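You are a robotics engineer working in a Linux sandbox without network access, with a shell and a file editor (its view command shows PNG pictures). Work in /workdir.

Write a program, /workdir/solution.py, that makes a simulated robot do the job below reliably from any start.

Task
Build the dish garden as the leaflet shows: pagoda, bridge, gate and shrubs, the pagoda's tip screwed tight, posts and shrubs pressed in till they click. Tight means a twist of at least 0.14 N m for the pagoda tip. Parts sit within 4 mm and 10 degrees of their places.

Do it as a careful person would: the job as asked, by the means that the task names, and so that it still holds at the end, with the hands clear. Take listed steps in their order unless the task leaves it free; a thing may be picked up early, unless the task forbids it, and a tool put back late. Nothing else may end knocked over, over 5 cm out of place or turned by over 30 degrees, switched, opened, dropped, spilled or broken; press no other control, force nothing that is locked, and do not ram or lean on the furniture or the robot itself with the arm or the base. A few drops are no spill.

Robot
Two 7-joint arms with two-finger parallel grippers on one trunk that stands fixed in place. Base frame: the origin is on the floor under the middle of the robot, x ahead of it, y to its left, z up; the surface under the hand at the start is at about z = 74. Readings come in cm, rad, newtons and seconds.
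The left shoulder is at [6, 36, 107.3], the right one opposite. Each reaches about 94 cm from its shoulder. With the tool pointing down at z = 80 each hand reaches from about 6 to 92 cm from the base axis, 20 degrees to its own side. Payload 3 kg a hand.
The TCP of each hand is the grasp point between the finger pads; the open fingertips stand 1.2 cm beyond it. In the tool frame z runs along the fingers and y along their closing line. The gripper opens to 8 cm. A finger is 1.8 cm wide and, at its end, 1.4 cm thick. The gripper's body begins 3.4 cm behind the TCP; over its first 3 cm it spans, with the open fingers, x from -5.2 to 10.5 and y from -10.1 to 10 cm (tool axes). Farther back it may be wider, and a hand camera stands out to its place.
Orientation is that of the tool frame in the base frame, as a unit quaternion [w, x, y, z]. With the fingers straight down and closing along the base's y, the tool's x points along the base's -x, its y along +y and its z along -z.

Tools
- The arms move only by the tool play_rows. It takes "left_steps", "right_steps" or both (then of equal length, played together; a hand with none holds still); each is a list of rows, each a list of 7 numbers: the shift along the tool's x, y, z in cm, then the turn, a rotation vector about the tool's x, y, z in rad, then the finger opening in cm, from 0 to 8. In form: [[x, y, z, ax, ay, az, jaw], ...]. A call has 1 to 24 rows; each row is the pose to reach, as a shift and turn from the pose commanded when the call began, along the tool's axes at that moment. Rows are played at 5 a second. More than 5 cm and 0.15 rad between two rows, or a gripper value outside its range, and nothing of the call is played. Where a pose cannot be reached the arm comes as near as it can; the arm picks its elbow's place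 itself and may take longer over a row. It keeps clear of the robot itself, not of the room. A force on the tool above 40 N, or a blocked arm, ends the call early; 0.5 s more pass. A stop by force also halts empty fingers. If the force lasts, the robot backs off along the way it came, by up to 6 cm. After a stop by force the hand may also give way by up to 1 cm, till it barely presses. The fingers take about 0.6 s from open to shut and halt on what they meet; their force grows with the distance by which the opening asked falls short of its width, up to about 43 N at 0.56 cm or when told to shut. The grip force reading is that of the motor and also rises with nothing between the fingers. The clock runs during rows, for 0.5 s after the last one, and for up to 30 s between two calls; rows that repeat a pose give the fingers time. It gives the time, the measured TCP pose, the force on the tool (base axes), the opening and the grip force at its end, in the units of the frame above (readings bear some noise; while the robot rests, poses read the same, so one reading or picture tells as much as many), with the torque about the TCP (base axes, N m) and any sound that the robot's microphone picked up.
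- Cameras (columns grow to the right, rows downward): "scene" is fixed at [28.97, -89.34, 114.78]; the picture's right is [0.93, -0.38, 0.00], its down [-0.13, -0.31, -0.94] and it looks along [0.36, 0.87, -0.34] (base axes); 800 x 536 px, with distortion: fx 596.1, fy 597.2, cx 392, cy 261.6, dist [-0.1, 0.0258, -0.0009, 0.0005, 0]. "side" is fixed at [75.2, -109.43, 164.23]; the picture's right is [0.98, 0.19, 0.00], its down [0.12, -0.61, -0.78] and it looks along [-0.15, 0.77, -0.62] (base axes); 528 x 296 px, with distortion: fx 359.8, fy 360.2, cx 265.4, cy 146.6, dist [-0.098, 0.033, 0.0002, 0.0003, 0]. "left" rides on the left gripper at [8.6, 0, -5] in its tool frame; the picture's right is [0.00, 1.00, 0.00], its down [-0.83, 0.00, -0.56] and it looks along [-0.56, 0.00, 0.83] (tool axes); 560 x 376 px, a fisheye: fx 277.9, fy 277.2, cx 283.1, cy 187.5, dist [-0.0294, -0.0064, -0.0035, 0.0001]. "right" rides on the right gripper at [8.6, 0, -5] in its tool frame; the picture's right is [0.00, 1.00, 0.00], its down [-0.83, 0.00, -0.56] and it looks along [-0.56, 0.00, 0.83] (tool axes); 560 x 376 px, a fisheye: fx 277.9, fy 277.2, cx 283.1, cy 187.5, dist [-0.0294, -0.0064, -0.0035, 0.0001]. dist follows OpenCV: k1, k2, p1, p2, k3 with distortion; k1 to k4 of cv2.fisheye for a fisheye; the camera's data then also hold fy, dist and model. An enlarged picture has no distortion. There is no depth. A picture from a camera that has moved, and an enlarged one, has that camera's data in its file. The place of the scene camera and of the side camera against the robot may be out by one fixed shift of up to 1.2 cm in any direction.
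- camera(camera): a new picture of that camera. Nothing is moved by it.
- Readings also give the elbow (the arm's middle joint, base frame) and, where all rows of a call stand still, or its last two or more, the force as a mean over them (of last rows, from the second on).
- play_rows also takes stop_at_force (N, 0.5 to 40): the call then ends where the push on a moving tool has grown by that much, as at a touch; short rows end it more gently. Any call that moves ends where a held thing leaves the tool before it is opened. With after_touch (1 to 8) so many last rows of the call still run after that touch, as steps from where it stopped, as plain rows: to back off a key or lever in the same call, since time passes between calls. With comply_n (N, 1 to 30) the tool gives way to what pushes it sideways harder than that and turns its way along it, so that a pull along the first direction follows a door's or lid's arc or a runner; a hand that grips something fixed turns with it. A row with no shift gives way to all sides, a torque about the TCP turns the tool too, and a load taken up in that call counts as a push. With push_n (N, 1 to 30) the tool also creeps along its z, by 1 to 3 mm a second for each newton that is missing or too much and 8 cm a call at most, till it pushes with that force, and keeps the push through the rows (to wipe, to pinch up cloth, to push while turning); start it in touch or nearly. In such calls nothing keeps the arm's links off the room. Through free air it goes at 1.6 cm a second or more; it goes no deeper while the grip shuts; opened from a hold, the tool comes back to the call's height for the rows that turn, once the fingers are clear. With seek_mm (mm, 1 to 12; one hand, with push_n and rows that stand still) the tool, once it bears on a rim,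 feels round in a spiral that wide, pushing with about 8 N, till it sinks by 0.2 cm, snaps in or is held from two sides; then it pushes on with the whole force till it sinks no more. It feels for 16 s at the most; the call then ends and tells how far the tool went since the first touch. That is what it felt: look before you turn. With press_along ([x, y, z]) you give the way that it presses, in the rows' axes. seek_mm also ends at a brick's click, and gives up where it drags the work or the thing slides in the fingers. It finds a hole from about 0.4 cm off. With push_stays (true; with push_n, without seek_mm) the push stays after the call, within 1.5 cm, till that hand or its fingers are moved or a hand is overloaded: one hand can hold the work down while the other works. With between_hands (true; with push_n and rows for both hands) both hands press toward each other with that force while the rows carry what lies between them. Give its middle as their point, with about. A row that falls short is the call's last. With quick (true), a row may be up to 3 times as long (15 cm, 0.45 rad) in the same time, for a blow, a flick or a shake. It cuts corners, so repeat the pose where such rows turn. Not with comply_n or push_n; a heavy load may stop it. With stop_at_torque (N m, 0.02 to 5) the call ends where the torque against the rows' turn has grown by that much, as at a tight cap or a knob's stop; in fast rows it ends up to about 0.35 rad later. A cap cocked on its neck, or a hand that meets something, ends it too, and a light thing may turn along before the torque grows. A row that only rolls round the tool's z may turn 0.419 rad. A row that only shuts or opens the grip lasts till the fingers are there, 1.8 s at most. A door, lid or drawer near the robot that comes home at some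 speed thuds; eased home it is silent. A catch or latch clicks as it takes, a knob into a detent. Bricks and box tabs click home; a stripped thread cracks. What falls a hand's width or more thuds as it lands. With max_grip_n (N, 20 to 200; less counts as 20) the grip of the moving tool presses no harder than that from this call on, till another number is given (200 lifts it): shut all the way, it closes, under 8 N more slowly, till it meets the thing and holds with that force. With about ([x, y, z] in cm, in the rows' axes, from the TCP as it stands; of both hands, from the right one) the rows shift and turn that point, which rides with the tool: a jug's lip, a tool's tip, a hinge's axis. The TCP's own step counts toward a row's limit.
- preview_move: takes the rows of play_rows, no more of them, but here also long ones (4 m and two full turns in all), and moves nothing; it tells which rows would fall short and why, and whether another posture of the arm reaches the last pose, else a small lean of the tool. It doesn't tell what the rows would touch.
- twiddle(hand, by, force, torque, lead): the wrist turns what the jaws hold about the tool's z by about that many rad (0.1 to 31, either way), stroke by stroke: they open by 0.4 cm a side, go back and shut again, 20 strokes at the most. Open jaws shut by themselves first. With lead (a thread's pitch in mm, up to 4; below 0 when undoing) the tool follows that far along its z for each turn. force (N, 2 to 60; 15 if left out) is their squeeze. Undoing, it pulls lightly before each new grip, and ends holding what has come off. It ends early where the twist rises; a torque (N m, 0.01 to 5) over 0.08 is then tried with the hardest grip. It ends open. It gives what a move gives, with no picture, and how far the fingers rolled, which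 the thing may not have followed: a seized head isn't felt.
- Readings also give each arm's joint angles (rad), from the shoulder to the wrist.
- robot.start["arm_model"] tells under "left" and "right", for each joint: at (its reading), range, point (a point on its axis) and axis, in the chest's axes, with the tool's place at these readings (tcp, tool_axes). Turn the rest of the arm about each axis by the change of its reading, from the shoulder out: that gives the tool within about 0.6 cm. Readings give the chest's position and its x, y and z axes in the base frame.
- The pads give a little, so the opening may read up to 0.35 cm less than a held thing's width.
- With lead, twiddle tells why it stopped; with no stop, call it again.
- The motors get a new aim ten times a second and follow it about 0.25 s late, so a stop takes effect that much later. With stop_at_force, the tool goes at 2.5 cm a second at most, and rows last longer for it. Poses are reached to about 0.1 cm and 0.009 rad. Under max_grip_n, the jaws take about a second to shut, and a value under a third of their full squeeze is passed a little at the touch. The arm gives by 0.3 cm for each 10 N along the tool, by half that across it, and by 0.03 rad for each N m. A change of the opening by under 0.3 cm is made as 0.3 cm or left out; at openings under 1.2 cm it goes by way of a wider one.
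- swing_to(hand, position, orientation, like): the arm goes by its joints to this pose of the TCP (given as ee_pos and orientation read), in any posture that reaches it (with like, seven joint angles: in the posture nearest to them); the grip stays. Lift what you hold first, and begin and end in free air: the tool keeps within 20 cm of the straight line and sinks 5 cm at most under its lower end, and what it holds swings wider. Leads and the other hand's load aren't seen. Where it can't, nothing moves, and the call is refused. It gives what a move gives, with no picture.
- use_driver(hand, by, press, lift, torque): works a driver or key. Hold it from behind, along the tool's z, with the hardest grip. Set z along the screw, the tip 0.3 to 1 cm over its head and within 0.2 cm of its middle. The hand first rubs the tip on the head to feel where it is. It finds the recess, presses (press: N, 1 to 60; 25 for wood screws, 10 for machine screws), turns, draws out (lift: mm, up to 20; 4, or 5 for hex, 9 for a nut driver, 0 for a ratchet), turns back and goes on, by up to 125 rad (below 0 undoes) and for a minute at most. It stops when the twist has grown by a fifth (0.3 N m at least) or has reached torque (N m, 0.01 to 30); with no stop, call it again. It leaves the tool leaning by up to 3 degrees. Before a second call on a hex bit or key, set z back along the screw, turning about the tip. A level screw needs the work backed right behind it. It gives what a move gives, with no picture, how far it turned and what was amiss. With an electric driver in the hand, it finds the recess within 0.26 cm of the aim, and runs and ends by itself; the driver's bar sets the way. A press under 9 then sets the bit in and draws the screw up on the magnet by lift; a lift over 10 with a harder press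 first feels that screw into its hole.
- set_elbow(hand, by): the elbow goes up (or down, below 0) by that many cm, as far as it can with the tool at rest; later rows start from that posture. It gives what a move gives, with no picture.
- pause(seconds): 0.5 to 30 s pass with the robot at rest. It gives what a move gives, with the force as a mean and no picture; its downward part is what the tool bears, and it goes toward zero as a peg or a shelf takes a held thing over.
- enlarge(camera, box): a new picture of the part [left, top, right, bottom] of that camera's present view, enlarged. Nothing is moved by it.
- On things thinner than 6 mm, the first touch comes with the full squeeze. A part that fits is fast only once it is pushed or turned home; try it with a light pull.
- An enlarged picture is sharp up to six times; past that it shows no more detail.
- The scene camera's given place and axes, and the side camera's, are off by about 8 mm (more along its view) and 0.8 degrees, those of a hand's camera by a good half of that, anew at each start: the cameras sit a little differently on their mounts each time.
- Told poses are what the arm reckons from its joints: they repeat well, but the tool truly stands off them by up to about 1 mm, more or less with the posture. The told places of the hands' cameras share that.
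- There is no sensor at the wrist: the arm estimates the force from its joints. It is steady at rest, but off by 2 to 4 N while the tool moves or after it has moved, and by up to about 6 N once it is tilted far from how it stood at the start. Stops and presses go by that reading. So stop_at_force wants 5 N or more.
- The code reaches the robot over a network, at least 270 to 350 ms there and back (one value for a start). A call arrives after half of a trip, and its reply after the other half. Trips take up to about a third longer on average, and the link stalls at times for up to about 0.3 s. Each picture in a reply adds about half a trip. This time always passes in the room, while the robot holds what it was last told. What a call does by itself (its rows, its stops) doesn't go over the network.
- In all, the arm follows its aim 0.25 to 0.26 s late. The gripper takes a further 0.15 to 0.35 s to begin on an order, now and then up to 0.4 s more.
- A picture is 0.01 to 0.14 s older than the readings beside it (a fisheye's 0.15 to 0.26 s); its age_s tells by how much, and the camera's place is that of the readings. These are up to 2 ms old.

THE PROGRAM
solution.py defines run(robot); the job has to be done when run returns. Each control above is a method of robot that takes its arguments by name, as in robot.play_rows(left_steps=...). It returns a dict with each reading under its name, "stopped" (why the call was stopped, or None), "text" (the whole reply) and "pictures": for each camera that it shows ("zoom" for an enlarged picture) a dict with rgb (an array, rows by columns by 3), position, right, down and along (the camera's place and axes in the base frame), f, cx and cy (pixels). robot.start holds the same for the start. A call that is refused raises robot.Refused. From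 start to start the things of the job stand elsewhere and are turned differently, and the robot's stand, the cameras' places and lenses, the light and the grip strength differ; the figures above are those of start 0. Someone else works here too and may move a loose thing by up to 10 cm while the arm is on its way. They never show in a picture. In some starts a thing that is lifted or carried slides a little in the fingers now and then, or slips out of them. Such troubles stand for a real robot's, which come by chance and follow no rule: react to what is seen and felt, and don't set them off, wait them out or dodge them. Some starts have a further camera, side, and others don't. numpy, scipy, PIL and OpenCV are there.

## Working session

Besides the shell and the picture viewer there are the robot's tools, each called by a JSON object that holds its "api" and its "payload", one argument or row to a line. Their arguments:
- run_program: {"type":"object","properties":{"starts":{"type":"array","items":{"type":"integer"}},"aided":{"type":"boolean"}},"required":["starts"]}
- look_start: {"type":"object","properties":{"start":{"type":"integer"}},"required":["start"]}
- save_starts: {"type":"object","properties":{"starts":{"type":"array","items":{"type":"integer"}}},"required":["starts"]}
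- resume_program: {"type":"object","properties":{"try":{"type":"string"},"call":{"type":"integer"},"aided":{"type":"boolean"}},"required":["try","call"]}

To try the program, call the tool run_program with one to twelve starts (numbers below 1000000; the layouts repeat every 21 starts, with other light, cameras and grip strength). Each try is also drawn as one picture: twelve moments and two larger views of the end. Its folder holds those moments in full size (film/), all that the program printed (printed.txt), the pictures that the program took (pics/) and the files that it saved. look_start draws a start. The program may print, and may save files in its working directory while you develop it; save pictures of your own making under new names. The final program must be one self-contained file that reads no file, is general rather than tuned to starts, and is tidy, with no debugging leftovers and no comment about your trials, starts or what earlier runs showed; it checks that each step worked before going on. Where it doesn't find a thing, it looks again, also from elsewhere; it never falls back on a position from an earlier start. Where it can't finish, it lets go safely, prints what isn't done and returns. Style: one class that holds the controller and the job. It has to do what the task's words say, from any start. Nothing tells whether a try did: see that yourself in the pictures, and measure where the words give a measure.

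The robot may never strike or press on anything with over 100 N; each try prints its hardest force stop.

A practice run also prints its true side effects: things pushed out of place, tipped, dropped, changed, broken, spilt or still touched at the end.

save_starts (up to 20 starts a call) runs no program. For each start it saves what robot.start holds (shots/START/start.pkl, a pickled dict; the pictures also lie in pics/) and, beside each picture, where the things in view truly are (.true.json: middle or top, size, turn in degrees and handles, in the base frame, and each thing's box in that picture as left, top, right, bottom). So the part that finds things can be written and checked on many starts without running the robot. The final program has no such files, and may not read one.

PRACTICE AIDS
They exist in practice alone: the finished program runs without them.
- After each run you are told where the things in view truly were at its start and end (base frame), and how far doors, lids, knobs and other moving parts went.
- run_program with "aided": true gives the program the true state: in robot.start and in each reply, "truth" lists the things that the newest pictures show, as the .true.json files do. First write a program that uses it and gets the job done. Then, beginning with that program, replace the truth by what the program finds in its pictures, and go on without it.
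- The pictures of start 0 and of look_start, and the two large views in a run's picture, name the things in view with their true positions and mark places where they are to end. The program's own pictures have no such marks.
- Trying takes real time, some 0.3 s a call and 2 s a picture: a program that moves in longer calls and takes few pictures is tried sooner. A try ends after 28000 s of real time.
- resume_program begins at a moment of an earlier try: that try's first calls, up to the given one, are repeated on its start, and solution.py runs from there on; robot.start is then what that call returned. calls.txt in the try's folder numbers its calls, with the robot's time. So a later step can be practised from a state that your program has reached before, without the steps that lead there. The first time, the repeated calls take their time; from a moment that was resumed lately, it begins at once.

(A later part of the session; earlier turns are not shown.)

```bash
cd /workdir && sed -n 1,340p p7_job.py
```

```text
# -------------------------------------------------------------------------------------- job

class Setback(Exception):
    """Something did not go as planned; the job looks again and plans anew."""


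class Gardener:
    """The controller of both hands, and the job."""

    def __init__(self, robot):
        self.robot, start = robot, robot.start
        chest = frame(start["chest position"], start["chest axes"])
        self.hands = [SimpleNamespace(name=name, side=side, arm=make_arm(start["arm_model"][name], chest), load=None,
                                      jaw=start[name + "_gripper_width"]) for name, side in zip(HANDS, (1, -1))]
        self.clicked = False
        self.read(start)
        for hand in self.hands:
            hand.lens = make_view(start["pictures"][hand.name])
            hand.mount, hand.eye, hand.white = inv(hand.T) @ hand.lens.told, np.eye(4), None
        self.dish = self.rack = self.leaflet = None
        self.wall = 55.0
        self.steps = leaflet_steps()
        self.things = [SimpleNamespace(name=step.name, kind=KINDS[step.name], T=None, fell=False, sure=0.0)
                       for step in self.steps]

    # ---------------------------------------------------------------------------- controls

    def read(self, reply):
        self.reply = reply
        self.clicked |= "snap" in str(reply.get("heard"))
        for hand in self.hands:
            w, *xyz = reply[hand.name + "_orientation"]
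            hand.T = pose(reply[hand.name + "_ee_pos"], Rotation.from_quat([*xyz, w]).as_rotvec())
            hand.joints = np.array(reply[hand.name + "_joint angles"])
            hand.width = reply[hand.name + "_gripper_width"]
        for hand in self.hands:
            if hand.load:
                hand.load.T = hand.T @ hand.grasp
                if hand.width < 0.25:
                    thing, hand.load = hand.load, None
                    thing.fell = True
                    self.lose(thing, "slipped out of the fingers")

    def lose(self, thing, why):
        thing.T = None
        raise Setback(f"the {thing.name} {why}")

    def call(self, control, **arguments):
        try:
            return getattr(self.robot, control)(**arguments)
        except self.robot.Refused as refusal:
            raise Setback(f"{control} was refused: {refusal}") from None

    def play(self, hand, poses, jaw=None, **options):
        """Move through the poses. Returns whether the last one was reached."""
        hand.jaw = hand.jaw if jaw is None else jaw
        for chunk in (poses[i:i + 24] for i in range(0, len(poses), 24)):
            steps = [inv(hand.T) @ T for T in chunk]
            rows = [[*T[:3, 3].tolist(), *rotvec_of(T).tolist(), float(hand.jaw)] for T in steps]
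            self.read(self.call("play_rows", **{hand.name + "_steps": rows}, **options))
            if hand.load and "left the tool" in str(self.reply["stopped"]):
                self.play(hand, [hand.T] * 5)
                raise Setback(f"the {hand.load.name} shifted in the fingers")
            if self.reply["stopped"] or gap(hand.T, chunk[-1]) > 0.8 or twist(hand.T, chunk[-1]) > 1.1:
                return False
        return True

    def go(self, hand, T, step=3.5, jaw=None, **options):
        return self.play(hand, line(hand.T, T, step) + [T], jaw, **options)

    def rise(self, hand, by):
        return self.go(hand, moved(hand.T, Z * by), 1.5)

    def settle(self, hand, T):
        for _ in range(4):
            self.play(hand, line(hand.T, T, 1.0) + [T, T])
            if gap(hand.T, T) < 0.035:
                break

    def set_jaw(self, hand, jaw, **options):
        self.play(hand, [hand.T] * 2, jaw, **options)

    def other(self, hand):
        return self.hands[hand is self.hands[0]]

    # ----------------------------------------------------------------------------- the room

    def fixtures(self):
        pairs = ((DISH, self.dish), (RACK, self.rack), (LEAFLET, self.leaflet))
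        return [(kind, T) for kind, T in pairs if T is not None]

    def thing_boxes(self, *skip):
        return [b for thing in self.things if thing.T is not None and all(thing is not s for s in skip)
                for b in boxes_at(thing.T, thing.kind.boxes)]

    def obstacles(self, *skip):
        room = [box(300, 300, TABLE - 20, TABLE), box(300, 10, TABLE, 170, y=self.wall + 5)]
        return room + [b for kind, T in self.fixtures() for b in boxes_at(T, kind.boxes)] + self.thing_boxes(*skip)

    def arm_boxes(self, hand, T=None):
        """The hand and the forearm as they stand, or as they would at T."""
        joints = [hand.joints] if T is None else natural(hand.arm, [T])[0]
        return (boxes_at(hand.T if T is None else T, body_boxes() + finger_boxes(hand.width))
                + boxes_at(forearm_poses(hand.arm, np.array(joints))[0], FOREARM))

    def floors(self, point, doubt):
        """The levels on which something within doubt of a point may lie."""
        levels = [TABLE]
        for T, half, level in ((self.dish, (15, 10), LAWN), (self.rack, (10.5, 10.2), 1.95)):
            outside = 9.0 if T is None else (np.abs(carry(inv(T), point)[:2]) - half).max()
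            levels = [TABLE + level] if outside < -doubt else levels + [TABLE + level] * int(outside < doubt)
        return levels

    def loose(self, name=None):
        return [thing for thing in self.things
                if name in (None, thing.name) and all(step.thing is not thing for step in self.steps)]

    def base(self, step):
        """What the step's part is fitted into: the thing if it is one, its kind and pose, and the part's goal."""
        if step.name != "railing":
            return None, DISH, self.dish, self.dish @ step.seat
        deck = next(s for s in self.steps if s.name == "deck")
        return deck.thing, deck.thing.kind, deck.thing.T, deck.thing.T @ inv(deck.seat) @ step.seat

    def goal(self, step):
        return self.base(step)[3]

    # ------------------------------------------------------------------------------- moving

    def rate(self, hand, poses, widths, skip, rise, need=0.1):
        """A cost for going down to each tool pose from rise above it; inf where that can't be done."""
        poses, obstacles = np.array(poses), self.obstacles(skip)
        widths = np.broadcast_to(widths, len(poses))
        keys = np.round(np.c_[poses.reshape(-1, 16), widths] * 40).astype(int)
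        _, first, back = np.unique(keys, axis=0, return_index=True, return_inverse=True)
        poses, widths = poses[first], widths[first]
        cost = np.where(poses[:, 2, 2] < 0.1, 0.0, np.inf)
        for lift, width in itertools.product((0, rise / 2, rise), np.unique(widths)):
            index = np.flatnonzero(np.isfinite(cost) & (widths == width))
            if len(index):
                lifted = shift(z=lift) @ poses[index]
                room = np.minimum(clearance(lifted, body_boxes(), obstacles, 1.5) / 1.5,
                                  3 * clearance(lifted, finger_boxes(width + 0.7), obstacles, 0.5))
                cost[index] = np.maximum(cost[index], np.where(room > need, 1 - room, np.inf))
        for lift in (0, rise):
            index = np.flatnonzero(np.isfinite(cost))
            if len(index):
                joints, posture = natural(hand.arm, shift(z=lift) @ poses[index])
                room = clearance(forearm_poses(hand.arm, joints), FOREARM, obstacles)
                cost[index] += np.where(room > 0, posture / 2 + np.maximum(0, 1.5 - room) / 3, np.inf)
        return (cost + 0.015 * np.maximum(0, -hand.side * poses[:, 1, 3]))[back.ravel()]

    def find_path(self, hand, start, joints, target, then):
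        """The lowest clear way to the target from which the arm can go on through then: (path, joints)."""
        other = self.arm_boxes(self.other(hand))
        obstacles = self.obstacles(hand.load) + [(B, half, margin + 1.5) for B, half, margin in other]
        boxes = body_boxes() + finger_boxes(hand.width if hand.load else max(hand.jaw, hand.width))
        boxes += boxes_at(hand.grasp, hand.load.kind.boxes) if hand.load else []
        limit = natural(hand.arm, [[target, *then][-1]])[1][0] + 0.7
        ends = clearance([start, target], boxes, obstacles)
        low, top = sorted((start[2, 3], target[2, 3]))
        for z in [low, top] + [top + h for h in (3, 6, 10, 15, 21, 28) if top + h < 116]:
            A, B = (moved(T, Z * max(0, z - T[2, 3])) for T in (start, target))
            for ease in (1, 0.5, 0.25):
                legs = line(start, A, 3), route(hand.arm, A, B, ease), line(B, target, 3)
                path = [T for leg in legs for T in leg]
                dense = [blend(a, b, s) for a, b in zip([start] + path, path) for s in (1 / 3, 2 / 3, 1)]
                aside = np.array([[np.linalg.norm((T - E)[:2, 3]) + twist(T, E) / 10 for E in (start, target)]
                                  for T in dense])
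                if (clearance(dense, boxes, obstacles) < (ends - 0.15 + 0.3 * aside).min(1).clip(max=1.5)).any():
                    continue
                postures, cost = follow(hand.arm, joints, path + list(then))
                if (np.isfinite(cost).all() and cost[-1] < limit
                        and clearance(forearm_poses(hand.arm, postures), FOREARM, obstacles).min() > 0):
                    return path, postures[len(path) - 1]
        return None, None

    def travel(self, hand, target, then=(), jaw=None):
        if gap(hand.T, target) < 0.5 and twist(hand.T, target) < 1 and jaw in (None, hand.jaw):
            return
        hand.jaw = hand.jaw if jaw is None else jaw
        path = self.find_path(hand, hand.T, hand.joints, target, then)[0]
        for x, y, z in ((52, 24, 104), (44, 34, 110), (62, 30, 108)):
            if path is None:
                hub = tool_at((x, hand.side * y, z))
                first, joints = self.find_path(hand, hand.T, hand.joints, hub, ())
                second = first and self.find_path(hand, hub, joints, target, then)[0]
                path = second and first + second
        if path is None:
            self.unwind(hand)
            path = self.find_path(hand, hand.T, hand.joints, target, then)[0]
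        if path is None or not self.play(hand, path + [target]):
            raise Setback(f"the {hand.name} hand did not get to its place")

    def unwind(self, hand):
        """Bring the arm back into its usual posture, high over its own side of the table."""
        self.rise(hand, max(0.1, 104 - hand.T[2, 3]))
        hub = tool_at((50, hand.side * 28, 108))
        *xyz, w = Rotation.from_matrix(hub[:3, :3]).as_quat().tolist()
        self.read(self.call("swing_to", hand=hand.name, position=hub[:3, 3].tolist(), orientation=[w, *xyz],
                            like=natural(hand.arm, [hub])[0][0].tolist()))

    def park(self, hand, work=(), focus=None):
        """Take the hand out of the way of the other's work poses, to where it sees the focus at the last of them."""
        focus = carry(self.dish, Z * LAWN) if focus is None else focus
        busy = [self.arm_boxes(self.other(hand), T) for T in work]
        solids = [box_solid(*b) for b in self.thing_boxes(self.other(hand).load) + (busy[-1] if busy else [])]
        sight, spots = focus + np.outer((0.3, 1, 2), Z), []
        for x, y, z in ((44, 34, 102), (40, 18, 102), (54, 40, 102), (30, 32, 104), (38, 40, 116), (22, 42, 116)):
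            toward = focus - (x, hand.side * y, z)
            T = tool_at(focus - toward, np.degrees(np.arctan2(toward[1], toward[0])), min(36, angle(-Z, toward) - 40))
            room = clearance([np.eye(4)], self.arm_boxes(hand, T), sum(busy, self.obstacles(hand.load)), 5)[0]
            covered = hidden((T @ hand.mount)[:3, 3], sight, solids).mean()
            sideways = abs(unit(toward) @ work[-1][:3, 1]) if busy else 0
            spots.append((0.15 * len(spots) + 2 * covered - 0.5 * sideways - room + natural(hand.arm, [T])[1][0] / 2, T))
        self.travel(hand, min(spots, key=lambda spot: spot[0])[1], jaw=None if hand.load else 0.0)

    def watch(self, hand, point, spin, tilt, distance):
        """Point the hand's camera at a point, if the arm can. Returns whether it did."""
        T = tool_at((0, 0, 0), spin, tilt)
        T = moved(T, point - carry(T @ hand.mount, Z * distance))
        if not np.isfinite(self.rate(hand, [T], 0.0, None, 2)[0]):
            return False
        self.park(self.other(hand), [T])
        self.travel(hand, T, jaw=0.0)
        return True

    # ------------------------------------------------------------------------------ looking

    def view_of(self, hand, picture, skip):
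        """A picture with the solids that hide parts of it: the hands and all known things but skip."""
        boxes = boxes_at(hand.T, finger_boxes(hand.width + 0.2) + body_boxes()[:1]) + self.arm_boxes(self.other(hand))
        view = make_view(picture, hand.eye, hand.white, hand.name)
        view.screens = screens_in(view, boxes + self.thing_boxes(*skip))
        return view

    def photo(self, hand, *skip):
        return self.view_of(hand, self.call("camera", camera=hand.name)["pictures"][hand.name], skip)

    def zoom(self, hand, point, radius, *skip):
        """An enlarged view of what lies within radius of the point."""
        lens = hand.lens
        lens.T = hand.T @ hand.mount @ hand.eye
        size = np.array(lens.rgb.shape[1::-1])
        half = np.clip(lens.fx * radius / np.linalg.norm(point - lens.T[:3, 3]), size[0] / 12, size[1] / 2 - 2)
        middle = np.clip(project(lens, point)[0], half + 1, size - half - 1)
        reply = self.call("enlarge", camera=hand.name, box=[int(v) for v in (*(middle - half), *(middle + half))])
        return self.view_of(hand, reply["pictures"]["zoom"], skip)

    def lookouts(self):
        """Poses from which the hand cameras see the table; the first four see all of it."""
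        spots = ((56, 18, 108, 0, -10), (68, 38, 106, 0, 0), (44, 36, 104, 0, -20), (76, 22, 108, 50, -15),
                 (62, 34, 104, -70, 0), (78, 42, 104, -35, 0))
        return [(hand, tool_at((x, hand.side * y, z), hand.side * spin, tilt))
                for x, y, z, spin, tilt in spots for hand in self.hands]

    def look_out(self, hand, T):
        other = self.other(hand)
        if clearance([np.eye(4)], self.arm_boxes(hand, T), self.arm_boxes(other), 7)[0] < 5:
            self.travel(other, tool_at((44, other.side * 36, 110)))
        self.travel(hand, T, jaw=None if hand.load else 0.0)
        view = self.photo(hand, *self.doubtful())
        if hand.white is None:
            view.white = hand.white = table_colour(view)
        view.chart = colour_map(view)
        return view

    def find_fixtures(self, views):
        self.wall = find_wall(views)
        self.rack = find_board(views, RACK, "wood", 1.95, self.wall - 1)
        self.leaflet = find_leaflet(views, self.dish)

    def survey(self):
        """Find the dish, the rack, the leaflet and the wall, and calibrate the cameras on the dish."""
        views = []
        for count, (hand, T) in enumerate(self.lookouts(), 1):
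            views.append(self.look_out(hand, T))
            self.dish = find_board(views, DISH, "lawn", LAWN, self.wall) if count >= 4 else None
            if self.dish is not None:
                self.find_fixtures(views)
                if self.rack is not None and self.leaflet is not None:
                    break
        if self.dish is None:
            raise Setback("the dish is nowhere to be seen")
        self.calibrate_cameras()
        for view in views:
            view.T = view.told @ self.hands[HANDS.index(view.name)].eye
            view.chart = colour_map(view)
        self.find_fixtures(views)

    def calibrate_cameras(self):
        middle, views = carry(self.dish, Z * LAWN), []
        for hand in self.hands:
            for spin, tilt, distance in ((0, -20, 31), (50, -20, 32), (-85, -10, 33), (-30, 15, 44)):
                if any(self.watch(hand, middle, hand.side * spin, tilt, distance + more) for more in (0, 4, 8)):
                    views.append(self.zoom(hand, middle, 17))
        sightings = [sight_dish(view, self.dish) for view in views]
        clear = [(view, T) for view, (T, share) in zip(views, sightings) if share > 0.85]
        if any(sum(view.name == hand.name for view, _ in clear) < 2 for hand in self.hands):
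            raise Setback("the dish does not show clearly")
        self.dish, eyes = calibrate(*zip(*clear), DISH.shape, self.dish)
        for hand, eye in zip(self.hands, eyes):
            hand.eye = eye

    def confirm(self, hand, thing):
        """Measure a resting part anew with one camera. Returns whether it is still about there."""
        kind = thing.kind
        view = self.zoom(hand, centre(kind, thing.T), kind.radius + 1.2, thing)
        thing.sure, T = refine(view, kind, thing.T, 0.3)
        thing.T = unrolled(kind, T) if thing.sure > kind.proof - 0.2 else None
        return thing.T is not None

    def find_parts(self):
        """Look round till every part is found; a doubtful find may give way to a better one."""
        for count, (hand, T) in enumerate(self.lookouts()):
            if all(thing.T is not None and count >= 4 for thing in self.doubtful()):
                return
            view = self.look_out(hand, T)
            view.screens += screens_in(view, boxes_at(self.leaflet, LEAFLET.boxes)) if self.leaflet is not None else []
            view.chart = colour_map(view)
            ground, eye = view.chart.ground, view.T[:3, 3]
            near = on_table(ground, self.wall + 1) & (np.linalg.norm(ground - eye, axis=2) < 1.45 * (eye[2] - TABLE))
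            for colour in ("crimson", "leaf", "red", "wood", "dark", "brass"):
                for uv in blobs(view, colour, 2.0, 110, near):
                    self.examine(hand, view, uv, colour)

    def doubtful(self):
        return [thing for thing in self.loose() if thing.T is None or thing.sure <= thing.kind.proof]

    def examine(self, hand, view, uv, colour):
        """Take a close look at a patch of colour, and note the missing part that it turns out to be."""
        wanted = [thing for thing in self.doubtful() if thing.kind.colour == colour]
        point = on_level(view, uv, TABLE + 1.5)
        known = screens_in(view, self.thing_boxes(*self.doubtful()))
        if not wanted or hidden(view.T[:3, 3], point[None], known, -0.3)[0]:
            return
        point = on_level(view, uv, self.floors(point, 0.0)[0] + 1.5)
        close = self.zoom(hand, point, 2.5 + max(thing.kind.radius for thing in wanted), *self.doubtful())
        fell = any(thing.fell for thing in wanted)
        merit, T, kind = max(((*identify(close, project(close, point)[0], kind, self.floors, fell), kind)
```

```bash
cd /workdir && sed -n 340,700p p7_job.py
```

```text
        merit, T, kind = max(((*identify(close, project(close, point)[0], kind, self.floors, fell), kind)
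                              for name, kind in KINDS.items() if any(thing.name == name for thing in wanted)),
                             key=lambda found: found[0])
        if merit > kind.proof - 0.25:
            here = [thing for thing in wanted if thing.T is not None
                    and np.linalg.norm(centre(thing.kind, thing.T) - centre(kind, T)) < 2.5]
            if all(thing.sure < merit for thing in here):
                for thing in here:
                    thing.T = None
                thing = min((t for t in wanted if t.kind is kind), key=lambda t: t.sure * (t.T is not None))
                if thing.T is None or thing.sure < merit:
                    thing.T, thing.sure = unrolled(kind, T), merit

    def find_rack_parts(self):
        hand, middle = self.hands[int(self.rack[1, 3] < 0)], carry(self.rack, Z * 4)
        things = {name: self.loose(name) for name, _ in RACK_PLACES}
        things = [things[name].pop() for name, _ in RACK_PLACES]
        for thing, (_, place) in zip(things, RACK_PLACES):
            thing.T = self.rack @ place
        if any(self.watch(hand, middle, spin, 5, 36) for spin in (0, 20, -20)):
            for thing in things:
                self.confirm(hand, thing)

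    def move_dish(self, T):
        for step in self.steps:
            if step.thing:
                step.thing.T = T @ inv(self.dish) @ step.thing.T
        self.dish = T

    def close_views(self, hand, step, thing, T):
        """Both hands' views of a part at T over its place, each aligned on what the part goes into."""
        base, kind, _, goal = self.base(step)
        point = centre(thing.kind, T)
        reach = (point[2] - min(goal[2, 3], TABLE + LAWN + 3)) / 2
        views = [self.zoom(hand, point, thing.kind.radius + 3, thing, base),
                 self.zoom(self.other(hand), point - Z * reach, reach + thing.kind.radius + 2, thing, base)]
        covered = [SimpleNamespace(**{**vars(view), "screens": view.screens + screens_in(view, boxes_at(T, thing.kind.boxes))})
                   for view in views]
        if base is None:
            self.move_dish(fit(covered, kind.shape, self.dish, (0.1, 0.1, 0.005, 0.01, 0.01, 0.2), 0.3)[0])
        B, aligned = self.base(step)[2], []
        for view, same in zip(views, covered):
            seen, share = fit([same], kind.shape, B, (0.15, 0.15, 0.15, 0.1, 0.1, 0.3), 0.2)
            view.screens += [place_solid(B, planes) for planes in kind.shape.solids]
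            if share > 0.45:
                view.T = B @ inv(seen) @ view.T
            if share > 0.45 or view is views[0]:
                aligned.append(view)
        return aligned

    def measure_held(self, hand, views):
        """Update how the part sits in the fingers. Returns the share of its edges that were found."""
        kind, T, best = hand.load.kind, hand.load.T, (None, -1.0)
        sway = 5 if kind.round else 0.4
        for slid in (0, 10, -10, 22, -22, 36, -36):
            guess = hand.T @ turn(Y, slid) @ hand.grasp
            found = fit(views, kind.shape, guess, (0.3, 0.15, 0.3, sway, 5, sway), 0.5 if slid else 0.3, hand.T[:3, :3])
            best = max(best, (found[0], found[1] - 0.05 * bool(slid)), key=lambda b: b[1])
            if best[1] > 0.8:
                break
        if best[1] > 0.45:
            hand.load.T = nearest_alike(kind, best[0], T) if kind.round else best[0]
            hand.grasp = inv(hand.T) @ hand.load.T
        return best[1]

    # ----------------------------------------------------------------------------- planning

    def seatings(self, hand, thing, step, grips):
        """For each grip, the cost of seating the part with it and the goal pose that is best for it."""
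        goals = alike(thing.kind, self.goal(step))
        poses = [Q @ grip.pose for grip in grips for Q in goals]
        widths = np.repeat([grip.width for grip in grips], len(goals))
        cost = self.rate(hand, poses, widths, thing, step.entry + 1.5, -0.1 if hand.load is thing else 0.1)
        cost = cost.reshape(len(grips), -1)
        return cost.min(1), [goals[k] for k in cost.argmin(1)]

    def free_spots(self, thing, count):
        spots = np.array([shift(x, y, TABLE) for x in range(38, 80, 3) for y in range(-45, 46, 3)])
        room = clearance(spots, [box(0, 0, 2, 2)], self.obstacles(thing)[1:], 13)
        between = (thing.T[:2, 3] + self.dish[:2, 3]) / 2
        score = np.where(room > thing.kind.radius + 1.5,
                         0.6 * room - 0.1 * np.linalg.norm(spots[:, :2, 3] - between, axis=1), -np.inf)
        chosen = []
        for k in np.argsort(-score):
            if np.isfinite(score[k]) and len(chosen) < count and all(gap(spots[k], S) > 9 for S in chosen):
                chosen.append(spots[k])
        return chosen

    def resting_places(self, thing, step):
        """Places on the table for a change of grip, each with the cost of finishing the step from there."""
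        rest = resting(thing.kind, thing.kind.rests[0])
        places = [S @ turn(Z, yaw) for S in self.free_spots(thing, 8) for yaw in range(0, 360, 30)]
        grips, onward = grips_of(thing.kind, rest, 0.0), np.full(len(places), 20.0)
        for hand in self.hands:
            cost = self.seatings(hand, thing, step, grips)[0] + [grip.cost for grip in grips]
            for k in np.argsort(cost)[:6]:
                if np.isfinite(cost[k]) and places:
                    poses = [S @ rest @ grips[k].pose for S in places]
                    onward = np.minimum(onward, cost[k] + self.rate(hand, poses, grips[k].width, thing, 5))
        return places, onward

    def plan(self, thing, step):
        """The best way on with a part: how to hold it, and whether to seat it or lay it down next."""
        starts = []
        for hand in self.hands:
            if hand.load is thing:
                starts = [(hand, [SimpleNamespace(pose=inv(hand.grasp), width=hand.width, cost=0.0)], np.zeros(1))]
                break
            grips = grips_of(thing.kind, thing.T, lowest(thing.kind, thing.T))
            cost = self.rate(hand, [thing.T @ g.pose for g in grips], [g.width for g in grips], thing, 5)
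            index = np.flatnonzero(np.isfinite(cost))
            if len(index):
                starts.append((hand, [grips[k] for k in index], np.array([cost[k] + grips[k].cost for k in index])))
        plans = [SimpleNamespace(cost=np.inf)]
        for hand, grips, cost in starts:
            onward, goals = self.seatings(hand, thing, step, grips)
            k = np.argmin(cost + onward)
            plans.append(SimpleNamespace(cost=cost[k] + onward[k], hand=hand, grip=grips[k], then="seat",
                                         T=goals[k] @ grips[k].pose))
        if min(plan.cost for plan in plans) > 2.5:
            places, onward = self.resting_places(thing, step)
            for hand, grips, cost in starts:
                for k in np.argsort(cost)[:8]:
                    for P in set_down_poses(thing.kind, grips[k]) if places else ():
                        total = 2 + cost[k] + onward + self.rate(hand, [S @ P for S in places], grips[k].width, thing, 5)
                        plans.append(SimpleNamespace(cost=total.min(), hand=hand, grip=grips[k], then="rest",
                                                     T=places[total.argmin()] @ P))
        return min(plans, key=lambda plan: plan.cost)

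    # ----------------------------------------------------------------------------- handling

    def opening(self, T, width, thing):
        """How far the jaws can open round a part at the tool pose T."""
        obstacles = self.obstacles(thing)[1:]
        return next((width + more for more in (1.6, 1.1)
                     if clearance([T], finger_boxes(width + more), obstacles)[0] > 0.1), width + 0.7)

    def pick(self, hand, thing, grip):
        kind, planned = thing.kind, thing.T @ grip.pose
        jaw = self.opening(planned, grip.width, thing)
        above = moved(planned, Z * 5)
        self.travel(hand, above, line(above, planned), jaw)
        if not self.confirm(hand, thing):
            self.lose(thing, "is no longer where it was")
        P = nearest_alike(kind, thing.T, planned @ inv(grip.pose)) @ grip.pose
        if gap(P, planned) > 0.3 and not np.isfinite(self.rate(hand, [P], grip.width, thing, 5, -0.1)[0]):
            raise Setback(f"the {thing.name} needs another grip")
        self.go(hand, moved(P, Z * 4), jaw=self.opening(P, grip.width, thing))
        if not self.go(hand, P, 0.3, stop_at_force=7) and hand.T[2, 3] > P[2, 3] + 0.3:
            self.rise(hand, 5)
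            self.lose(thing, "is in the way of the fingers")
        self.set_jaw(hand, 0.0, max_grip_n=kind.squeeze)
        if abs(hand.width - grip.width) > (0.7 if kind.round else 0.3):
            self.set_jaw(hand, jaw)
            self.rise(hand, 5)
            self.lose(thing, "was not caught")
        hand.load, hand.grasp = thing, shift(y=-(inv(hand.T) @ P)[1, 3]) @ inv(hand.T) @ P @ inv(grip.pose)
        threaded = np.linalg.norm(carry(inv(self.dish), thing.T[:3, 3])[:2] - ROD) < 1
        self.rise(hand, max(4.0, threaded * (TABLE + ROD_TOP + 1.5 - thing.T[2, 3])))
        self.measure_held(hand, [self.zoom(hand, centre(kind, thing.T), kind.radius + 1, thing)])

    def release(self, hand):
        thing, hand.load = hand.load, None
        self.set_jaw(hand, self.opening(hand.T, hand.width, thing))
        self.rise(hand, 4)

    def lay_down(self, hand, P):
        thing, above = hand.load, moved(P, Z * 4)
        self.travel(hand, above, line(above, P))
        self.go(hand, moved(P, Z * 0.8), 0.5, stop_at_force=5)
        self.go(hand, moved(P, -Z * 0.3), 0.08, stop_at_force=5)
        self.release(hand)
        thing.T = moved(thing.T, Z * (TABLE - lowest(thing.kind, thing.T)))
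        thing.fell = not self.confirm(hand, thing)

    def line_up(self, hand, step):
        """Bring the held part just over the mouth of its seat. Returns the tool pose that seats it."""
        thing = hand.load
        for _ in range(3):
            if self.measure_held(hand, self.close_views(hand, step, thing, thing.T)) < 0.45:
                raise Setback(f"the {thing.name} does not show clearly in the fingers")
            P = nearest_alike(thing.kind, self.goal(step), thing.T) @ inv(hand.grasp)
            off = np.linalg.norm((P - hand.T)[:2, 3]) + twist(P, hand.T) / 15
            self.settle(hand, moved(P, Z * (step.entry + 0.5)))
            if off < 0.4:
                break
        return P

    def lower(self, hand, P, entry):
        """Go down to P, slowly at the mouth and at the end, till the way is barred. Returns the height left.

        The force reading is rough, so a stop counts only if it comes twice at one height.
        """
        heights = np.r_[np.arange(entry + 0.4, max(entry - 2.0, 0.6), -0.12), np.arange(entry - 2.0, 0.6, -0.4),
                        np.arange(0.6, -0.75, -0.08)]
        left = np.inf
        for force in (5, 5.5, 6, 7, 8, 8, 9, 9):
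            rows = [moved(P, Z * h) for h in heights if P[2, 3] + h < hand.T[2, 3]]
            free = self.play(hand, rows, stop_at_force=force)
            left, before = hand.T[2, 3] - P[2, 3], left
            if free or before - left < 0.15:
                break
        return left

    def seek(self, hand, P, force):
        """Feel round for the way in. Returns the height left."""
        self.play(hand, [hand.T] * 3, push_n=force, seek_mm=3, press_along=(-hand.T[2, :3]).tolist())
        return hand.T[2, 3] - P[2, 3]

    def press(self, hand):
        """Push straight down, harder each time, till there is a click."""
        for force in (14, 22, 30, 38):
            if self.clicked:
                break
            give = force * (-0.015 * Z - 0.015 * hand.T[2, 2] * hand.T[:3, 2])
            ramp = np.r_[np.linspace(0.2, 1, 9), 1, 1, 1, 0.7, 0.35, 0, 0]
            self.play(hand, [moved(hand.T, give * share) for share in ramp], stop_at_force=38)
        return self.clicked

    def seat(self, hand, step, P):
        thing, above = hand.load, moved(P, Z * (step.entry + 1.5))
        self.travel(hand, above, line(above, P))
        for _ in range(4):
            P, self.clicked = self.line_up(hand, step), False
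            left, home = self.lower(hand, P, step.entry), min(0.6, 0.1 + step.entry / 2.5)
            if left > max(home, step.entry - 2.2):
                left = self.seek(hand, P, 8)
                left = self.lower(hand, P, step.entry) if home < left < step.entry - 2.2 else left
            if -0.5 < left < home and (not step.clicks or self.press(hand)):
                step.thing = thing
                self.release(hand)
                return
            self.rise(hand, step.entry + 1.0 - left)
        raise Setback(f"the {thing.name} does not go in")

    def check(self, hand, step):
        """Look whether the step's part sits in its place; one that does not is loose again."""
        thing = step.thing
        views, goal = self.close_views(hand, step, thing, thing.T), self.goal(step)
        T, share = fit(views, thing.kind.shape, goal, (0.3, 0.3, 0.3, 4, 4, 4), 0.3)
        seated = nearest_alike(thing.kind, goal, T)
        if share > 0.45 and gap(T, goal) < 0.35 and twist(T, seated) < 8 and likeness(views[0], thing.kind, T) > 0.15:
            thing.T = T if step.name == "deck" else goal
            return
        step.thing, step.done = None, False
        self.lose(thing, "does not sit in its place")

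    def tighten(self, step):
        """Take the tip from straight above and screw it down."""
        thing = step.thing
        spins = [tool_at(carry(self.goal(step), Z * 1.4), spin) for spin in range(-90, 91, 15)]
        costs = {hand.name: ndimage.maximum_filter1d(self.rate(hand, spins, 2.8, thing, 4), 5) for hand in self.hands}
        hand = min(self.hands, key=lambda h: costs[h.name].min())
        P = spins[costs[hand.name].argmin()]
        self.park(self.other(hand), [P], thing.T[:3, 3])
        self.travel(hand, moved(P, Z * 4), line(moved(P, Z * 4), P), 4.5)
        view = self.zoom(hand, centre(thing.kind, thing.T), 4, thing)
        T, share = fit([view], thing.kind.shape, thing.T, (0.3, 0.3, 0.02, 3, 3, 1), 0.3)
        P = moved(P, (T - thing.T)[:3, 3] * (share > 0.5))
        self.settle(hand, moved(P, Z * 2))
        self.go(hand, P, 0.2, stop_at_force=6)
        for _ in range(4):
            self.read(self.call("twiddle", hand=hand.name, by=25, force=15, torque=0.19, lead=1.0))
            tight = "rose to the torque" in self.reply["text"]
            if tight:
                break
        self.set_jaw(hand, 4.5)
        self.rise(hand, 4)
        if not tight:
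            raise Setback("the tip does not get tight")
        return hand

    # ------------------------------------------------------------------------------ the job

    def advance(self, step):
        """One more move toward the end of a step."""
        if step.thing:
            hand = self.tighten(step) if step.name == "tip" else self.last_hand
            self.check(hand, step)
            step.done = True
            return
        held = [hand.load for hand in self.hands if hand.load]
        if not held and any(thing.T is None for thing in self.things):
            self.find_parts()
        things = held or [thing for thing in self.loose(step.name) if thing.T is not None]
        plans = [(self.plan(thing, step), thing) for thing in things]
        plan, thing = min(plans, key=lambda p: p[0].cost, default=(None, None))
        if plan is None or not np.isfinite(plan.cost):
            raise Setback(f"the {step.name} can't be " + ("reached" if plans else "found"))
        hand = self.last_hand = plan.hand
        lift = Z * (step.entry + 0.5) * (plan.then == "seat")
        self.park(self.other(hand), [thing.T @ plan.grip.pose, plan.T, moved(plan.T, lift)], self.goal(step)[:3, 3] + lift)
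        if not held:
            self.pick(hand, thing, plan.grip)
        elif plan.then == "rest":
            self.lay_down(hand, plan.T)
        else:
            self.seat(hand, step, plan.T)

    def build(self):
        self.survey()
        if self.rack is not None:
            self.find_rack_parts()
        for step in self.steps:
            for _ in range(24):
                if step.done:
                    break
                try:
                    self.advance(step)
                except Setback as setback:
                    print(f"Trying again: {setback}.")
            if not step.done:
                break
        for hand in self.hands:
            self.park(hand)
        left = [step.name for step in self.steps if not step.done]
        print("Not done: " + ", ".join(left) if left else "The dish garden is built.")


def run(robot):
    Gardener(robot).build()
```

```bash
cd /workdir && cat x_log.py off.py dev.py sk.py zk.py sub.py build.py t7.py; ls runs | tail -8; ls runs/034_start1 | head -30
```

```text
import sys,pickle,time,traceback,copy,os
np.set_printoptions(suppress=True,precision=2,linewidth=220)
_fit,_identify,_refine,_calibrate=fit,identify,refine,calibrate
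G=None
_txt=open('text.txt','w');_out=print;_log=open('log.txt','w')
def print(*a):
    _out(*a,file=_log);_log.flush()
    if str(a[0]).startswith(('Trying','Not done','The dish','END','Trace')): _out(*a)
def rv(T): return np.degrees(rotvec_of(T))
def slim(v):
    d={k:x for k,x in vars(v).items() if k not in('rgb','smooth','chart')};d['png']=cv2.imencode('.png',v.rgb)[1];return d
def keep(tag,views,**meta):
    pickle.dump(dict(views=[slim(v) for v in views],**meta),open('k%04d_%s.pk'%(G.n,tag.replace(' ','_')),'wb'))
def kname(kind): return next((n for n,k in KINDS.items() if k is kind),'?')
def identify(view,uv,kind,floors,fallen=False):
    m,T=_identify(view,uv,kind,floors,fallen)
    if m>.45: print('    ident #%d'%G.n,kname(kind),'%.2f'%m,centre(kind,T),'tilt %.0f'%angle(T[:3,2],Z))
    if getattr(G,'idn',0)!=G.n or m>G.idm: G.idn,G.idm=G.n,m;keep('id',[view],T=T,kind=kname(kind),uv=uv,merit=m)
    return m,T
def refine(view,kind,T,trust=0.):
    if sys._getframe(1).f_code.co_name=='identify': return _refine(view,kind,T)
    m,P=_refine(view,kind,T,trust);print('    confirm #%d'%G.n,kname(kind),'%.2f'%m,'d',centre(kind,P)-centre(kind,T),'%.1f'%twist(P,T));keep('conf',[view],T=P,T0=T,kind=kname(kind));return m,P
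def calibrate(views,S,shape,T):
    D,E=_calibrate(views,S,shape,T);s=np.mean(np.concatenate([find_edges(v,shape,D,.04).found for v in views]));print('calib',len(views),'share %.2f'%s,D[:3,3],'%.2f'%yaw_of(D),[np.r_[e[:3,3],rv(e)] for e in E]);keep('cal',views,T=D,kind='dish');return D,E
class Logged(Gardener):
    def __init__(self,robot):
        global G;G=self;self.n=0;self.truth={};self.all=[];self.t0=time.time();super().__init__(robot)
    def call(self,control,**a):
        self.n+=1;r=super().call(control,**a)
        _txt.write('#%d %s %s\n%s\n'%(self.n,control,{k:v for k,v in a.items() if 'steps' not in k},r['text']));_txt.flush()
        for t in r.get('truth',[]): self.truth[t['name']]=t;self.all.append(t)
        if control not in('camera','enlarge'):
            h=a.get('hand') or ('left' if 'left_steps' in a else 'right')
            if r['stopped'] or r.get('heard') or control!='play_rows':
                print('      #%d'%self.n,h[0],np.array(r[h+'_ee_pos']),'F',np.array(r[h+'_force']),'w',r[h+'_gripper_width'],'|',(r['stopped'] or '').split('): ')[-1].replace('the force on the tool changed by as much as was','stop')[:48].split(' asked')[0],'|',r.get('heard') or '',*[l for l in r['text'].split('\n') if 'went since' in l or 'rolled' in l])
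        return r
    def view_of(self,camera,picture,skip):
        v=super().view_of(camera,picture,skip);v.n=self.n;return v
    def play(self,hand,poses,jaw=None,**o):
        ok=super().play(hand,poses,jaw,**o)
        if not ok and not self.reply['stopped'] and 'seek_mm' not in o: print('      LAG #%d'%self.n,hand.name,hand.T[:3,3],'%.2f %.1f'%(gap(hand.T,poses[-1]),twist(hand.T,poses[-1])),hand.joints)
        return ok
    def unwind(self,hand): print('    UNWIND',hand.name,hand.T[:3,3],hand.joints);super().unwind(hand)
    def survey(self):
        super().survey();f=lambda T:None if T is None else np.r_[T[:2,3],yaw_of(T)]
        print('survey t',self.reply['t'],'dish',f(self.dish),'rack',f(self.rack),'leaflet',f(self.leaflet),'wall',self.wall)
    def find_parts(self):
        super().find_parts();print('  find_parts #%d'%self.n,[(t.name,t.T is not None and round(t.sure,2)) for t in self.doubtful()]);self.dump('parts')
    def dump(self,tag):
        pickle.dump(dict(dish=self.dish,rack=self.rack,leaflet=self.leaflet,wall=self.wall,things=[(t.name,t.T,t.fell) for t in self.things],steps=[(next((i for i,t in enumerate(self.things) if t is s.thing),None),s.done) for s in self.steps],
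            hands=[dict(T=h.T,joints=h.joints,eye=h.eye,white=h.white,jaw=h.jaw,width=h.width,arm=h.arm,mount=h.mount,load=next((i for i,t in enumerate(self.things) if t is h.load),None),grasp=getattr(h,'grasp',None)) for h in self.hands]),open('s%04d_%s.pk'%(self.n,tag),'wb'))
    fails=0;laststep=None
    def advance(self,step):
        self.dump('adv')
        if step is not self.laststep: self.laststep=step;self.fails=0;self.advs=0
        self.advs+=1
        if self.fails>=5 or self.advs>14: raise RuntimeError('debug abort at '+step.name)
        try: super().advance(step)
        except Setback: self.fails+=1;raise
    def plan(self,thing,step):
        t0=time.time();p=super().plan(thing,step);held=any(h.load for h in self.hands)
        tl=lambda P:'%.0f/%.0f'%(np.degrees(np.arctan2(-P[2,0],-P[2,2])),np.degrees(np.arctan2(P[0,1],P[1,1])))
        print('  ' if held else '== #%d t%.0f '%(self.n,self.reply['t'])+step.name,'plan %.2f'%p.cost,*((p.hand.name,'w%.1f'%p.grip.width,tl(thing.T@p.grip.pose),p.then,tl(p.T),p.T[:3,3] if p.then!='seat' else '') if np.isfinite(p.cost) else ()),'%.1fs'%(time.time()-t0));return p
    def close_views(self,hand,step,thing,T):
        global fit
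        out=[]
        def spy(views,shape,B,*a):
            D,s=_fit(views,shape,B,*a);out.append('%s %.2f %s'%(views[0].name[0] if len(views)==1 else 'D',s,(D@inv(B)@T-T)[:3,3]));return D,s
        fit=spy
        try: V=super().close_views(hand,step,thing,T)
        finally: fit=_fit
        print('    reg',' | '.join(out));self.V=V;return V
    def measure_held(self,hand,views):
        T0=hand.load.T;g0=hand.grasp;s=super().measure_held(hand,views);k=hand.load.kind;R=hand.T[:3,:3]
        each=['%s %.2f'%(v.name[0],find_edges(v,k.shape,hand.load.T,.04).found.sum()/max(1,len(outline(v,k.shape,hand.load.T).index))) for v in views]
        print('    held #%d %.2f'%(self.n,s),'w',hand.width,'d(tool)',(hand.load.T-T0)[:3,3]@R,rv(hand.grasp@inv(g0)),*each if len(views)>1 else '');keep('held',views,T=hand.load.T,T0=T0,kind=hand.load.name,tool=hand.T);return s
    def lower(self,hand,P,entry):
        h=super().lower(hand,P,entry);print('    lower left %.2f'%h,(hand.T-P)[:2,3]);return h
    def seek(self,hand,P,force):
        h=super().seek(hand,P,force);print('    seek left %.2f'%h,(hand.T-P)[:2,3]);return h
    def press(self,hand):
        T=hand.T;n=self.n;ok=super().press(hand);print('    press',ok,'calls',self.n-n,(hand.T-T)[:3,3]);return ok
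    def check(self,hand,step):
        thing,goal=step.thing,self.goal(step)
        try: super().check(hand,step)
        finally:
            if hasattr(self,'V'):
                T,s=_fit(self.V,thing.kind.shape,goal,(0.3,0.3,0.3,4,4,4),0.3)
                print('    check #%d %.2f like %.2f'%(self.n,s,likeness(self.V[0],thing.kind,T)),(inv(goal)@T)[:3,3],rv(inv(goal)@T));keep('check',self.V,T=T,T0=goal,kind=thing.name)
def run(robot):
    g=Logged(robot)
    try: g.build()
    except RuntimeError as e: print('Trace',e)
    except Exception: print(traceback.format_exc()[-700:].join(['Trace ','']))
    print('END t',g.reply['t'],'calls',g.n,'real %.0f'%(time.time()-g.t0))
from dev import *
import time
def start_of(n): return pickle.load(open('/workdir/shots/%d/start.pkl'%n,'rb'))
def load(f,n=0):
    d=pickle.load(open(f,'rb'));g=Gardener(SimpleNamespace(start=start_of(n)))
    g.dish,g.rack,g.leaflet,g.wall=d['dish'],d['rack'],d['leaflet'],d['wall']
    for t,(nm,T,fell) in zip(g.things,d['things']): t.T,t.fell,t.sure=T,fell,1.
    for s,(i,done) in zip(g.steps,d['steps']): s.thing=None if i is None else g.things[i];s.done=done
    for h,e in zip(g.hands,d['hands']):
        vars(h).update(e);h.load=None if e['load'] is None else g.things[e['load']]
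    return g
def tl(P): return '%.0f/%.0f'%(np.degrees(np.arctan2(-P[2,0],-P[2,2])),np.degrees(np.arctan2(P[0,1],P[1,1])))
import pickle,glob,sys,os
for _f in sorted(glob.glob('/workdir/p[0-9]_*.py')): exec(compile(open(_f).read(),_f,'exec'))
from mont import mont
np.set_printoptions(suppress=True,linewidth=160,precision=3)
def lv(f,corr=np.eye(4)):
    z=pickle.load(open(f,'rb')); v=make_view(z,corr); v.z=z
    if 'pose' in z:
        v.tool=np.eye(4); v.tool[:3,3]=z['pose'][0]; v.tool[:3,:3]=z['pose'][1]
    return v
def overlay(view,items,s=1.0,gain=1.0):
    im=np.clip(view.rgb[:,:,::-1]*float(gain),0,255).astype(np.uint8)
    im=cv2.resize(im,None,fx=s,fy=s,interpolation=cv2.INTER_CUBIC)
    for m,T in items:
        e=find_edges(view,m,T,0.04)
        for i,p in enumerate(e.uv):
            q=(p+0.5)*s-0.5
            cv2.circle(im,(int(q[0]*16),int(q[1]*16)),14,(0,255,0) if e.found[i]>0.5 else (255,0,255),-1,cv2.LINE_AA,4)
    return im
def ortho(view,T,xr,yr,s):
    xs=np.arange(xr[0],xr[1],1/s);ys=np.arange(yr[1],yr[0],-1/s);A,B=np.meshgrid(xs,ys)
    uv=project(view,carry(T,np.c_[A.ravel(),B.ravel(),0*A.ravel()])).reshape(*A.shape,2).astype(np.float32)
    return cv2.remap(np.ascontiguousarray(view.rgb[:,:,::-1]),uv,None,cv2.INTER_CUBIC)
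def grid(im,xr,yr,s,st=1,gain=1):
    im=np.clip(im*float(gain),0,255).astype(np.uint8)
    for x in np.arange(np.ceil(xr[0]/st)*st,xr[1],st):
        u=int(round((x-xr[0])*s)); cv2.putText(im,'%g'%x,(u-6,im.shape[0]-4),0,0.4,(0,255,255),1)
        for y in np.arange(np.ceil(yr[0]/st)*st,yr[1],st):
            v=int(round((yr[1]-y)*s)); cv2.drawMarker(im,(u,v),(255,255,0),0,5,1)
            cv2.putText(im,'%g'%y,(0,v+4),0,0.4,(0,255,255),1)
    return im
def shapefit(groups,build,par,free,step=0.15,reach=0.2,spread=(2,2,.3,1,1,20),vs=(0.04,0.05),eye=None,quiet=False):
    """groups: list of [views,T]; joint fit of shape params, poses, per view offsets, optional hand-eye (view.hand index)"""
    par=dict(par); nf=len(free); views=[v for g in groups for v in g[0]]; ne=0 if eye is None else 6*len(eye)
    n=nf+6*len(groups)+6*len(views)+ne
    rad=np.repeat([1,np.pi/180],3)
    prior=np.r_[np.full(nf,1/0.3**2),np.tile(1/(np.array(spread)*rad+1e-6)**2,len(groups)),np.tile(1/(np.repeat(vs,3)*rad)**2,len(views)),np.tile(1/(np.repeat([.4,.4],3)*rad)**2,ne//6)]
    tot=np.zeros(n)
    def pts(par,ref):
        out=[]
        for (e,_),(e0,_) in zip(build(**par),build(**ref)):
            for (a,b,*_),(a0,b0,*_) in zip(e,e0):
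                c=max(1,int(np.linalg.norm(b0-a0)/step)); out+=[a+(b-a)*(i+.5)/c for i in range(c)]
        return np.array(out)
    for w in narrowing(reach)+[0.04]*2:
        m=model(build(**par),step); D=[(pts({**par,k:par[k]+1e-3},par)-m.points)/1e-3 for k in free]
        H=np.diag(prior);b=-prior*tot;tot[:nf]=0;b[:nf]=0;vi=0;fo=ex=0;mm=[]
        for gi,g in enumerate(groups):
            for v in g[0]:
                T=g[1];s=find_edges(v,m,T,w);J=np.zeros((len(s.index),n))
                if len(s.index):
                    for k in range(nf): J[:,k]=(s.slope*(D[k][s.index]@T[:3,:3].T)).sum(1)
                    o=nf+6*gi;J[:,o:o+6]=np.c_[s.slope,np.cross(s.points-T[:3,3],s.slope)]
                    Jc=-np.c_[s.slope@v.T[:3,:3],np.cross(s.points-v.T[:3,3],s.slope)@v.T[:3,:3]]
                    o=nf+6*len(groups)+6*vi;J[:,o:o+6]=Jc
                    if ne: o=n-ne+6*v.hand;J[:,o:o+6]=Jc
                    H+=J.T@(J*s.weight[:,None]);b+=J.T@(s.weight*s.miss);fo+=s.found.sum();ex+=len(s.index);mm+=list(abs(s.miss))
                vi+=1
        d=np.linalg.solve(H,b);tot+=d
        for k in range(nf): par[free[k]]+=d[k]
        for gi,g in enumerate(groups):
            e=d[nf+6*gi:nf+6*gi+6];g[1]=pose(g[1][:3,3]+e[:3],e[3:])@pose(-g[1][:3,3])@g[1]
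        for vi,v in enumerate(views):
            e=d[nf+6*len(groups)+6*vi:][:6]+(d[n-ne+6*v.hand:][:6] if ne else 0);v.T=v.T@pose(e[:3],e[3:])
    if not quiet:
        print({k:round(float(par[k]),3) for k in free},'share %.2f med %.2f'%(fo/ex,np.median(mm)))
        for g in groups: print('  pose',g[1][:3,3],np.degrees(rotvec_of(g[1])))
        print('  view rms',np.sqrt((tot[nf+6*len(groups):n-ne].reshape(-1,6)**2).mean(0))/rad)
        if ne: print('  eye',tot[n-ne:].reshape(-1,6)/rad)
    return par,m,(tot[n-ne:].reshape(-1,6) if ne else None)
def lk(f):
    k=pickle.load(open(f,'rb'));V=[]
    for d in k['views']:
        v=SimpleNamespace(**d);v.rgb=cv2.imdecode(d['png'],1);v.smooth=cv2.GaussianBlur(v.rgb.astype(np.float32),(0,0),0.9);V.append(v)
    k['views']=V;k['K']=DISH if k['kind']=='dish' else KINDS.get(k['kind']);return SimpleNamespace(**k)
def kf(run,n): return sorted(glob.glob('/workdir/runs/%s*/k%04d_*.pk'%(run,n)))[0]
# sk.py RUNPREFIX cols size [-r] n n n : overlays of kept views
from dev import *
run,cols,size=sys.argv[1],int(sys.argv[2]),int(sys.argv[3]);ims=[];lab=[]
raw='-r' in sys.argv
for n in [a for a in sys.argv[4:] if a!='-r']:
    r=run
    if ':' in n: r,n=n.split(':')
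    k=lk(kf(r,int(n)))
    for v in k.views:
        g=np.clip(120/np.median(v.rgb),1,2.2)
        ims.append(overlay(v,[(k.K.shape,k.T)] if k.T is not None and not raw else [],size/max(v.rgb.shape[:2]),g));lab.append('%s %s %s'%(n,v.name,k.kind))
mont(ims,'v/a.png',cols,1,lab)
# zk.py RUN cols size radius n[:viewindex] ... : cropped overlays (part, and base if a state dump is there)
from off import *
run,cols,size,rad=sys.argv[1],int(sys.argv[2]),int(sys.argv[3]),float(sys.argv[4]);ims=[];lab=[]
for a in sys.argv[5:]:
    r=run
    if '@' in a: r,a=a.split('@')
    n,*i=a.split(':');n=int(n);k=lk(kf(r,n))
    st=[f for f in sorted(glob.glob('runs/%s*/s*.pk'%r)) if int(f.split('/s')[-1][:4])<=n]
    for v in ([k.views[int(i[0])]] if i else k.views):
        items=[(k.K.shape,k.T)]
        p=centre(k.K,k.T)-Z*(rad/4);c=project(v,p)[0];s=size/2/(v.fx*rad/np.linalg.norm(p-v.T[:3,3]))
        g=np.clip(120/np.median(v.rgb),1,2.2);im=overlay(v,items,s,g)
        B=getattr(k,'B',None)
        if B is not None:
            K=KINDS['deck'] if k.kind=='railing' else DISH;v.screens=[place_solid(k.T,q) for q in k.K.shape.solids]
            for q in outline(v,K.shape,B).uv: q=(q+.5)*s-.5;cv2.circle(im,(int(q[0]*16),int(q[1]*16)),14,(255,255,0),-1,cv2.LINE_AA,4)
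        im=np.pad(im,((size,size),(size,size),(0,0)));u,w=(c*s+size).astype(int);h=size//2
        ims.append(im[w-h:w+h,u-h:u+h]);lab.append('%d %s'%(n,v.name))
mont(ims,'v/a.png',cols,1,lab)
def sub(f,a,b,n=1):
    f='/workdir/'+f;s=open(f).read(); assert s.count(a)>=1,(f,a); open(f,'w').write(s.replace(a,b) if n==0 else s.replace(a,b,n))
def between(f,a,b,new):
    f='/workdir/'+f;s=open(f).read();i=s.index(a);j=s.index(b,i+1);open(f,'w').write(s[:i]+new+s[j:])
import glob,sys
s=''.join(open(f).read() for f in sorted(glob.glob('/workdir/p[0-9]_*.py')))
for f in sys.argv[1:]: s+='\n\n'+open(f).read()
open('/workdir/solution.py','w').write(s.rstrip()+'\n')
from off import *
g=load('runs/033_start0/s0102_adv.pk');t=g.things[1];s=g.steps[1];h=g.hands[1]
G=grips_of(t.kind,t.T,TABLE);obs=g.obstacles(t)
for gr in G:
    P=t.T@gr.pose;Ps=[P,moved(P,Z*5)];j,c=natural(h.arm,Ps)
    if np.isfinite(c).all(): print(tl(P),gr.width,'body',clearance(Ps,body_boxes(),obs,1.5),'fing',clearance(Ps,finger_boxes(gr.width+.7),obs,.5),'arm',c,clearance(forearm_poses(h.arm,j),FOREARM,obs))
032_start4
033_start0
033_start1
033_start4
034_start1
034_start2
034_start4
034_start6
calls.txt
film
film.png
k0027_cal.pk
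k0030_conf.pk
k0031_conf.pk
k0032_conf.pk
k0033_conf.pk
k0036_id.pk
k0037_id.pk
k0038_id.pk
k0039_id.pk
k0040_id.pk
k0041_id.pk
k0042_id.pk
k0043_id.pk
k0044_id.pk
k0045_id.pk
k0046_id.pk
k0047_id.pk
k0050_id.pk
k0051_id.pk
k0052_id.pk
k0053_id.pk
k0054_id.pk
k0055_id.pk
k0056_id.pk
k0059_id.pk
k0060_id.pk
k0061_id.pk
```

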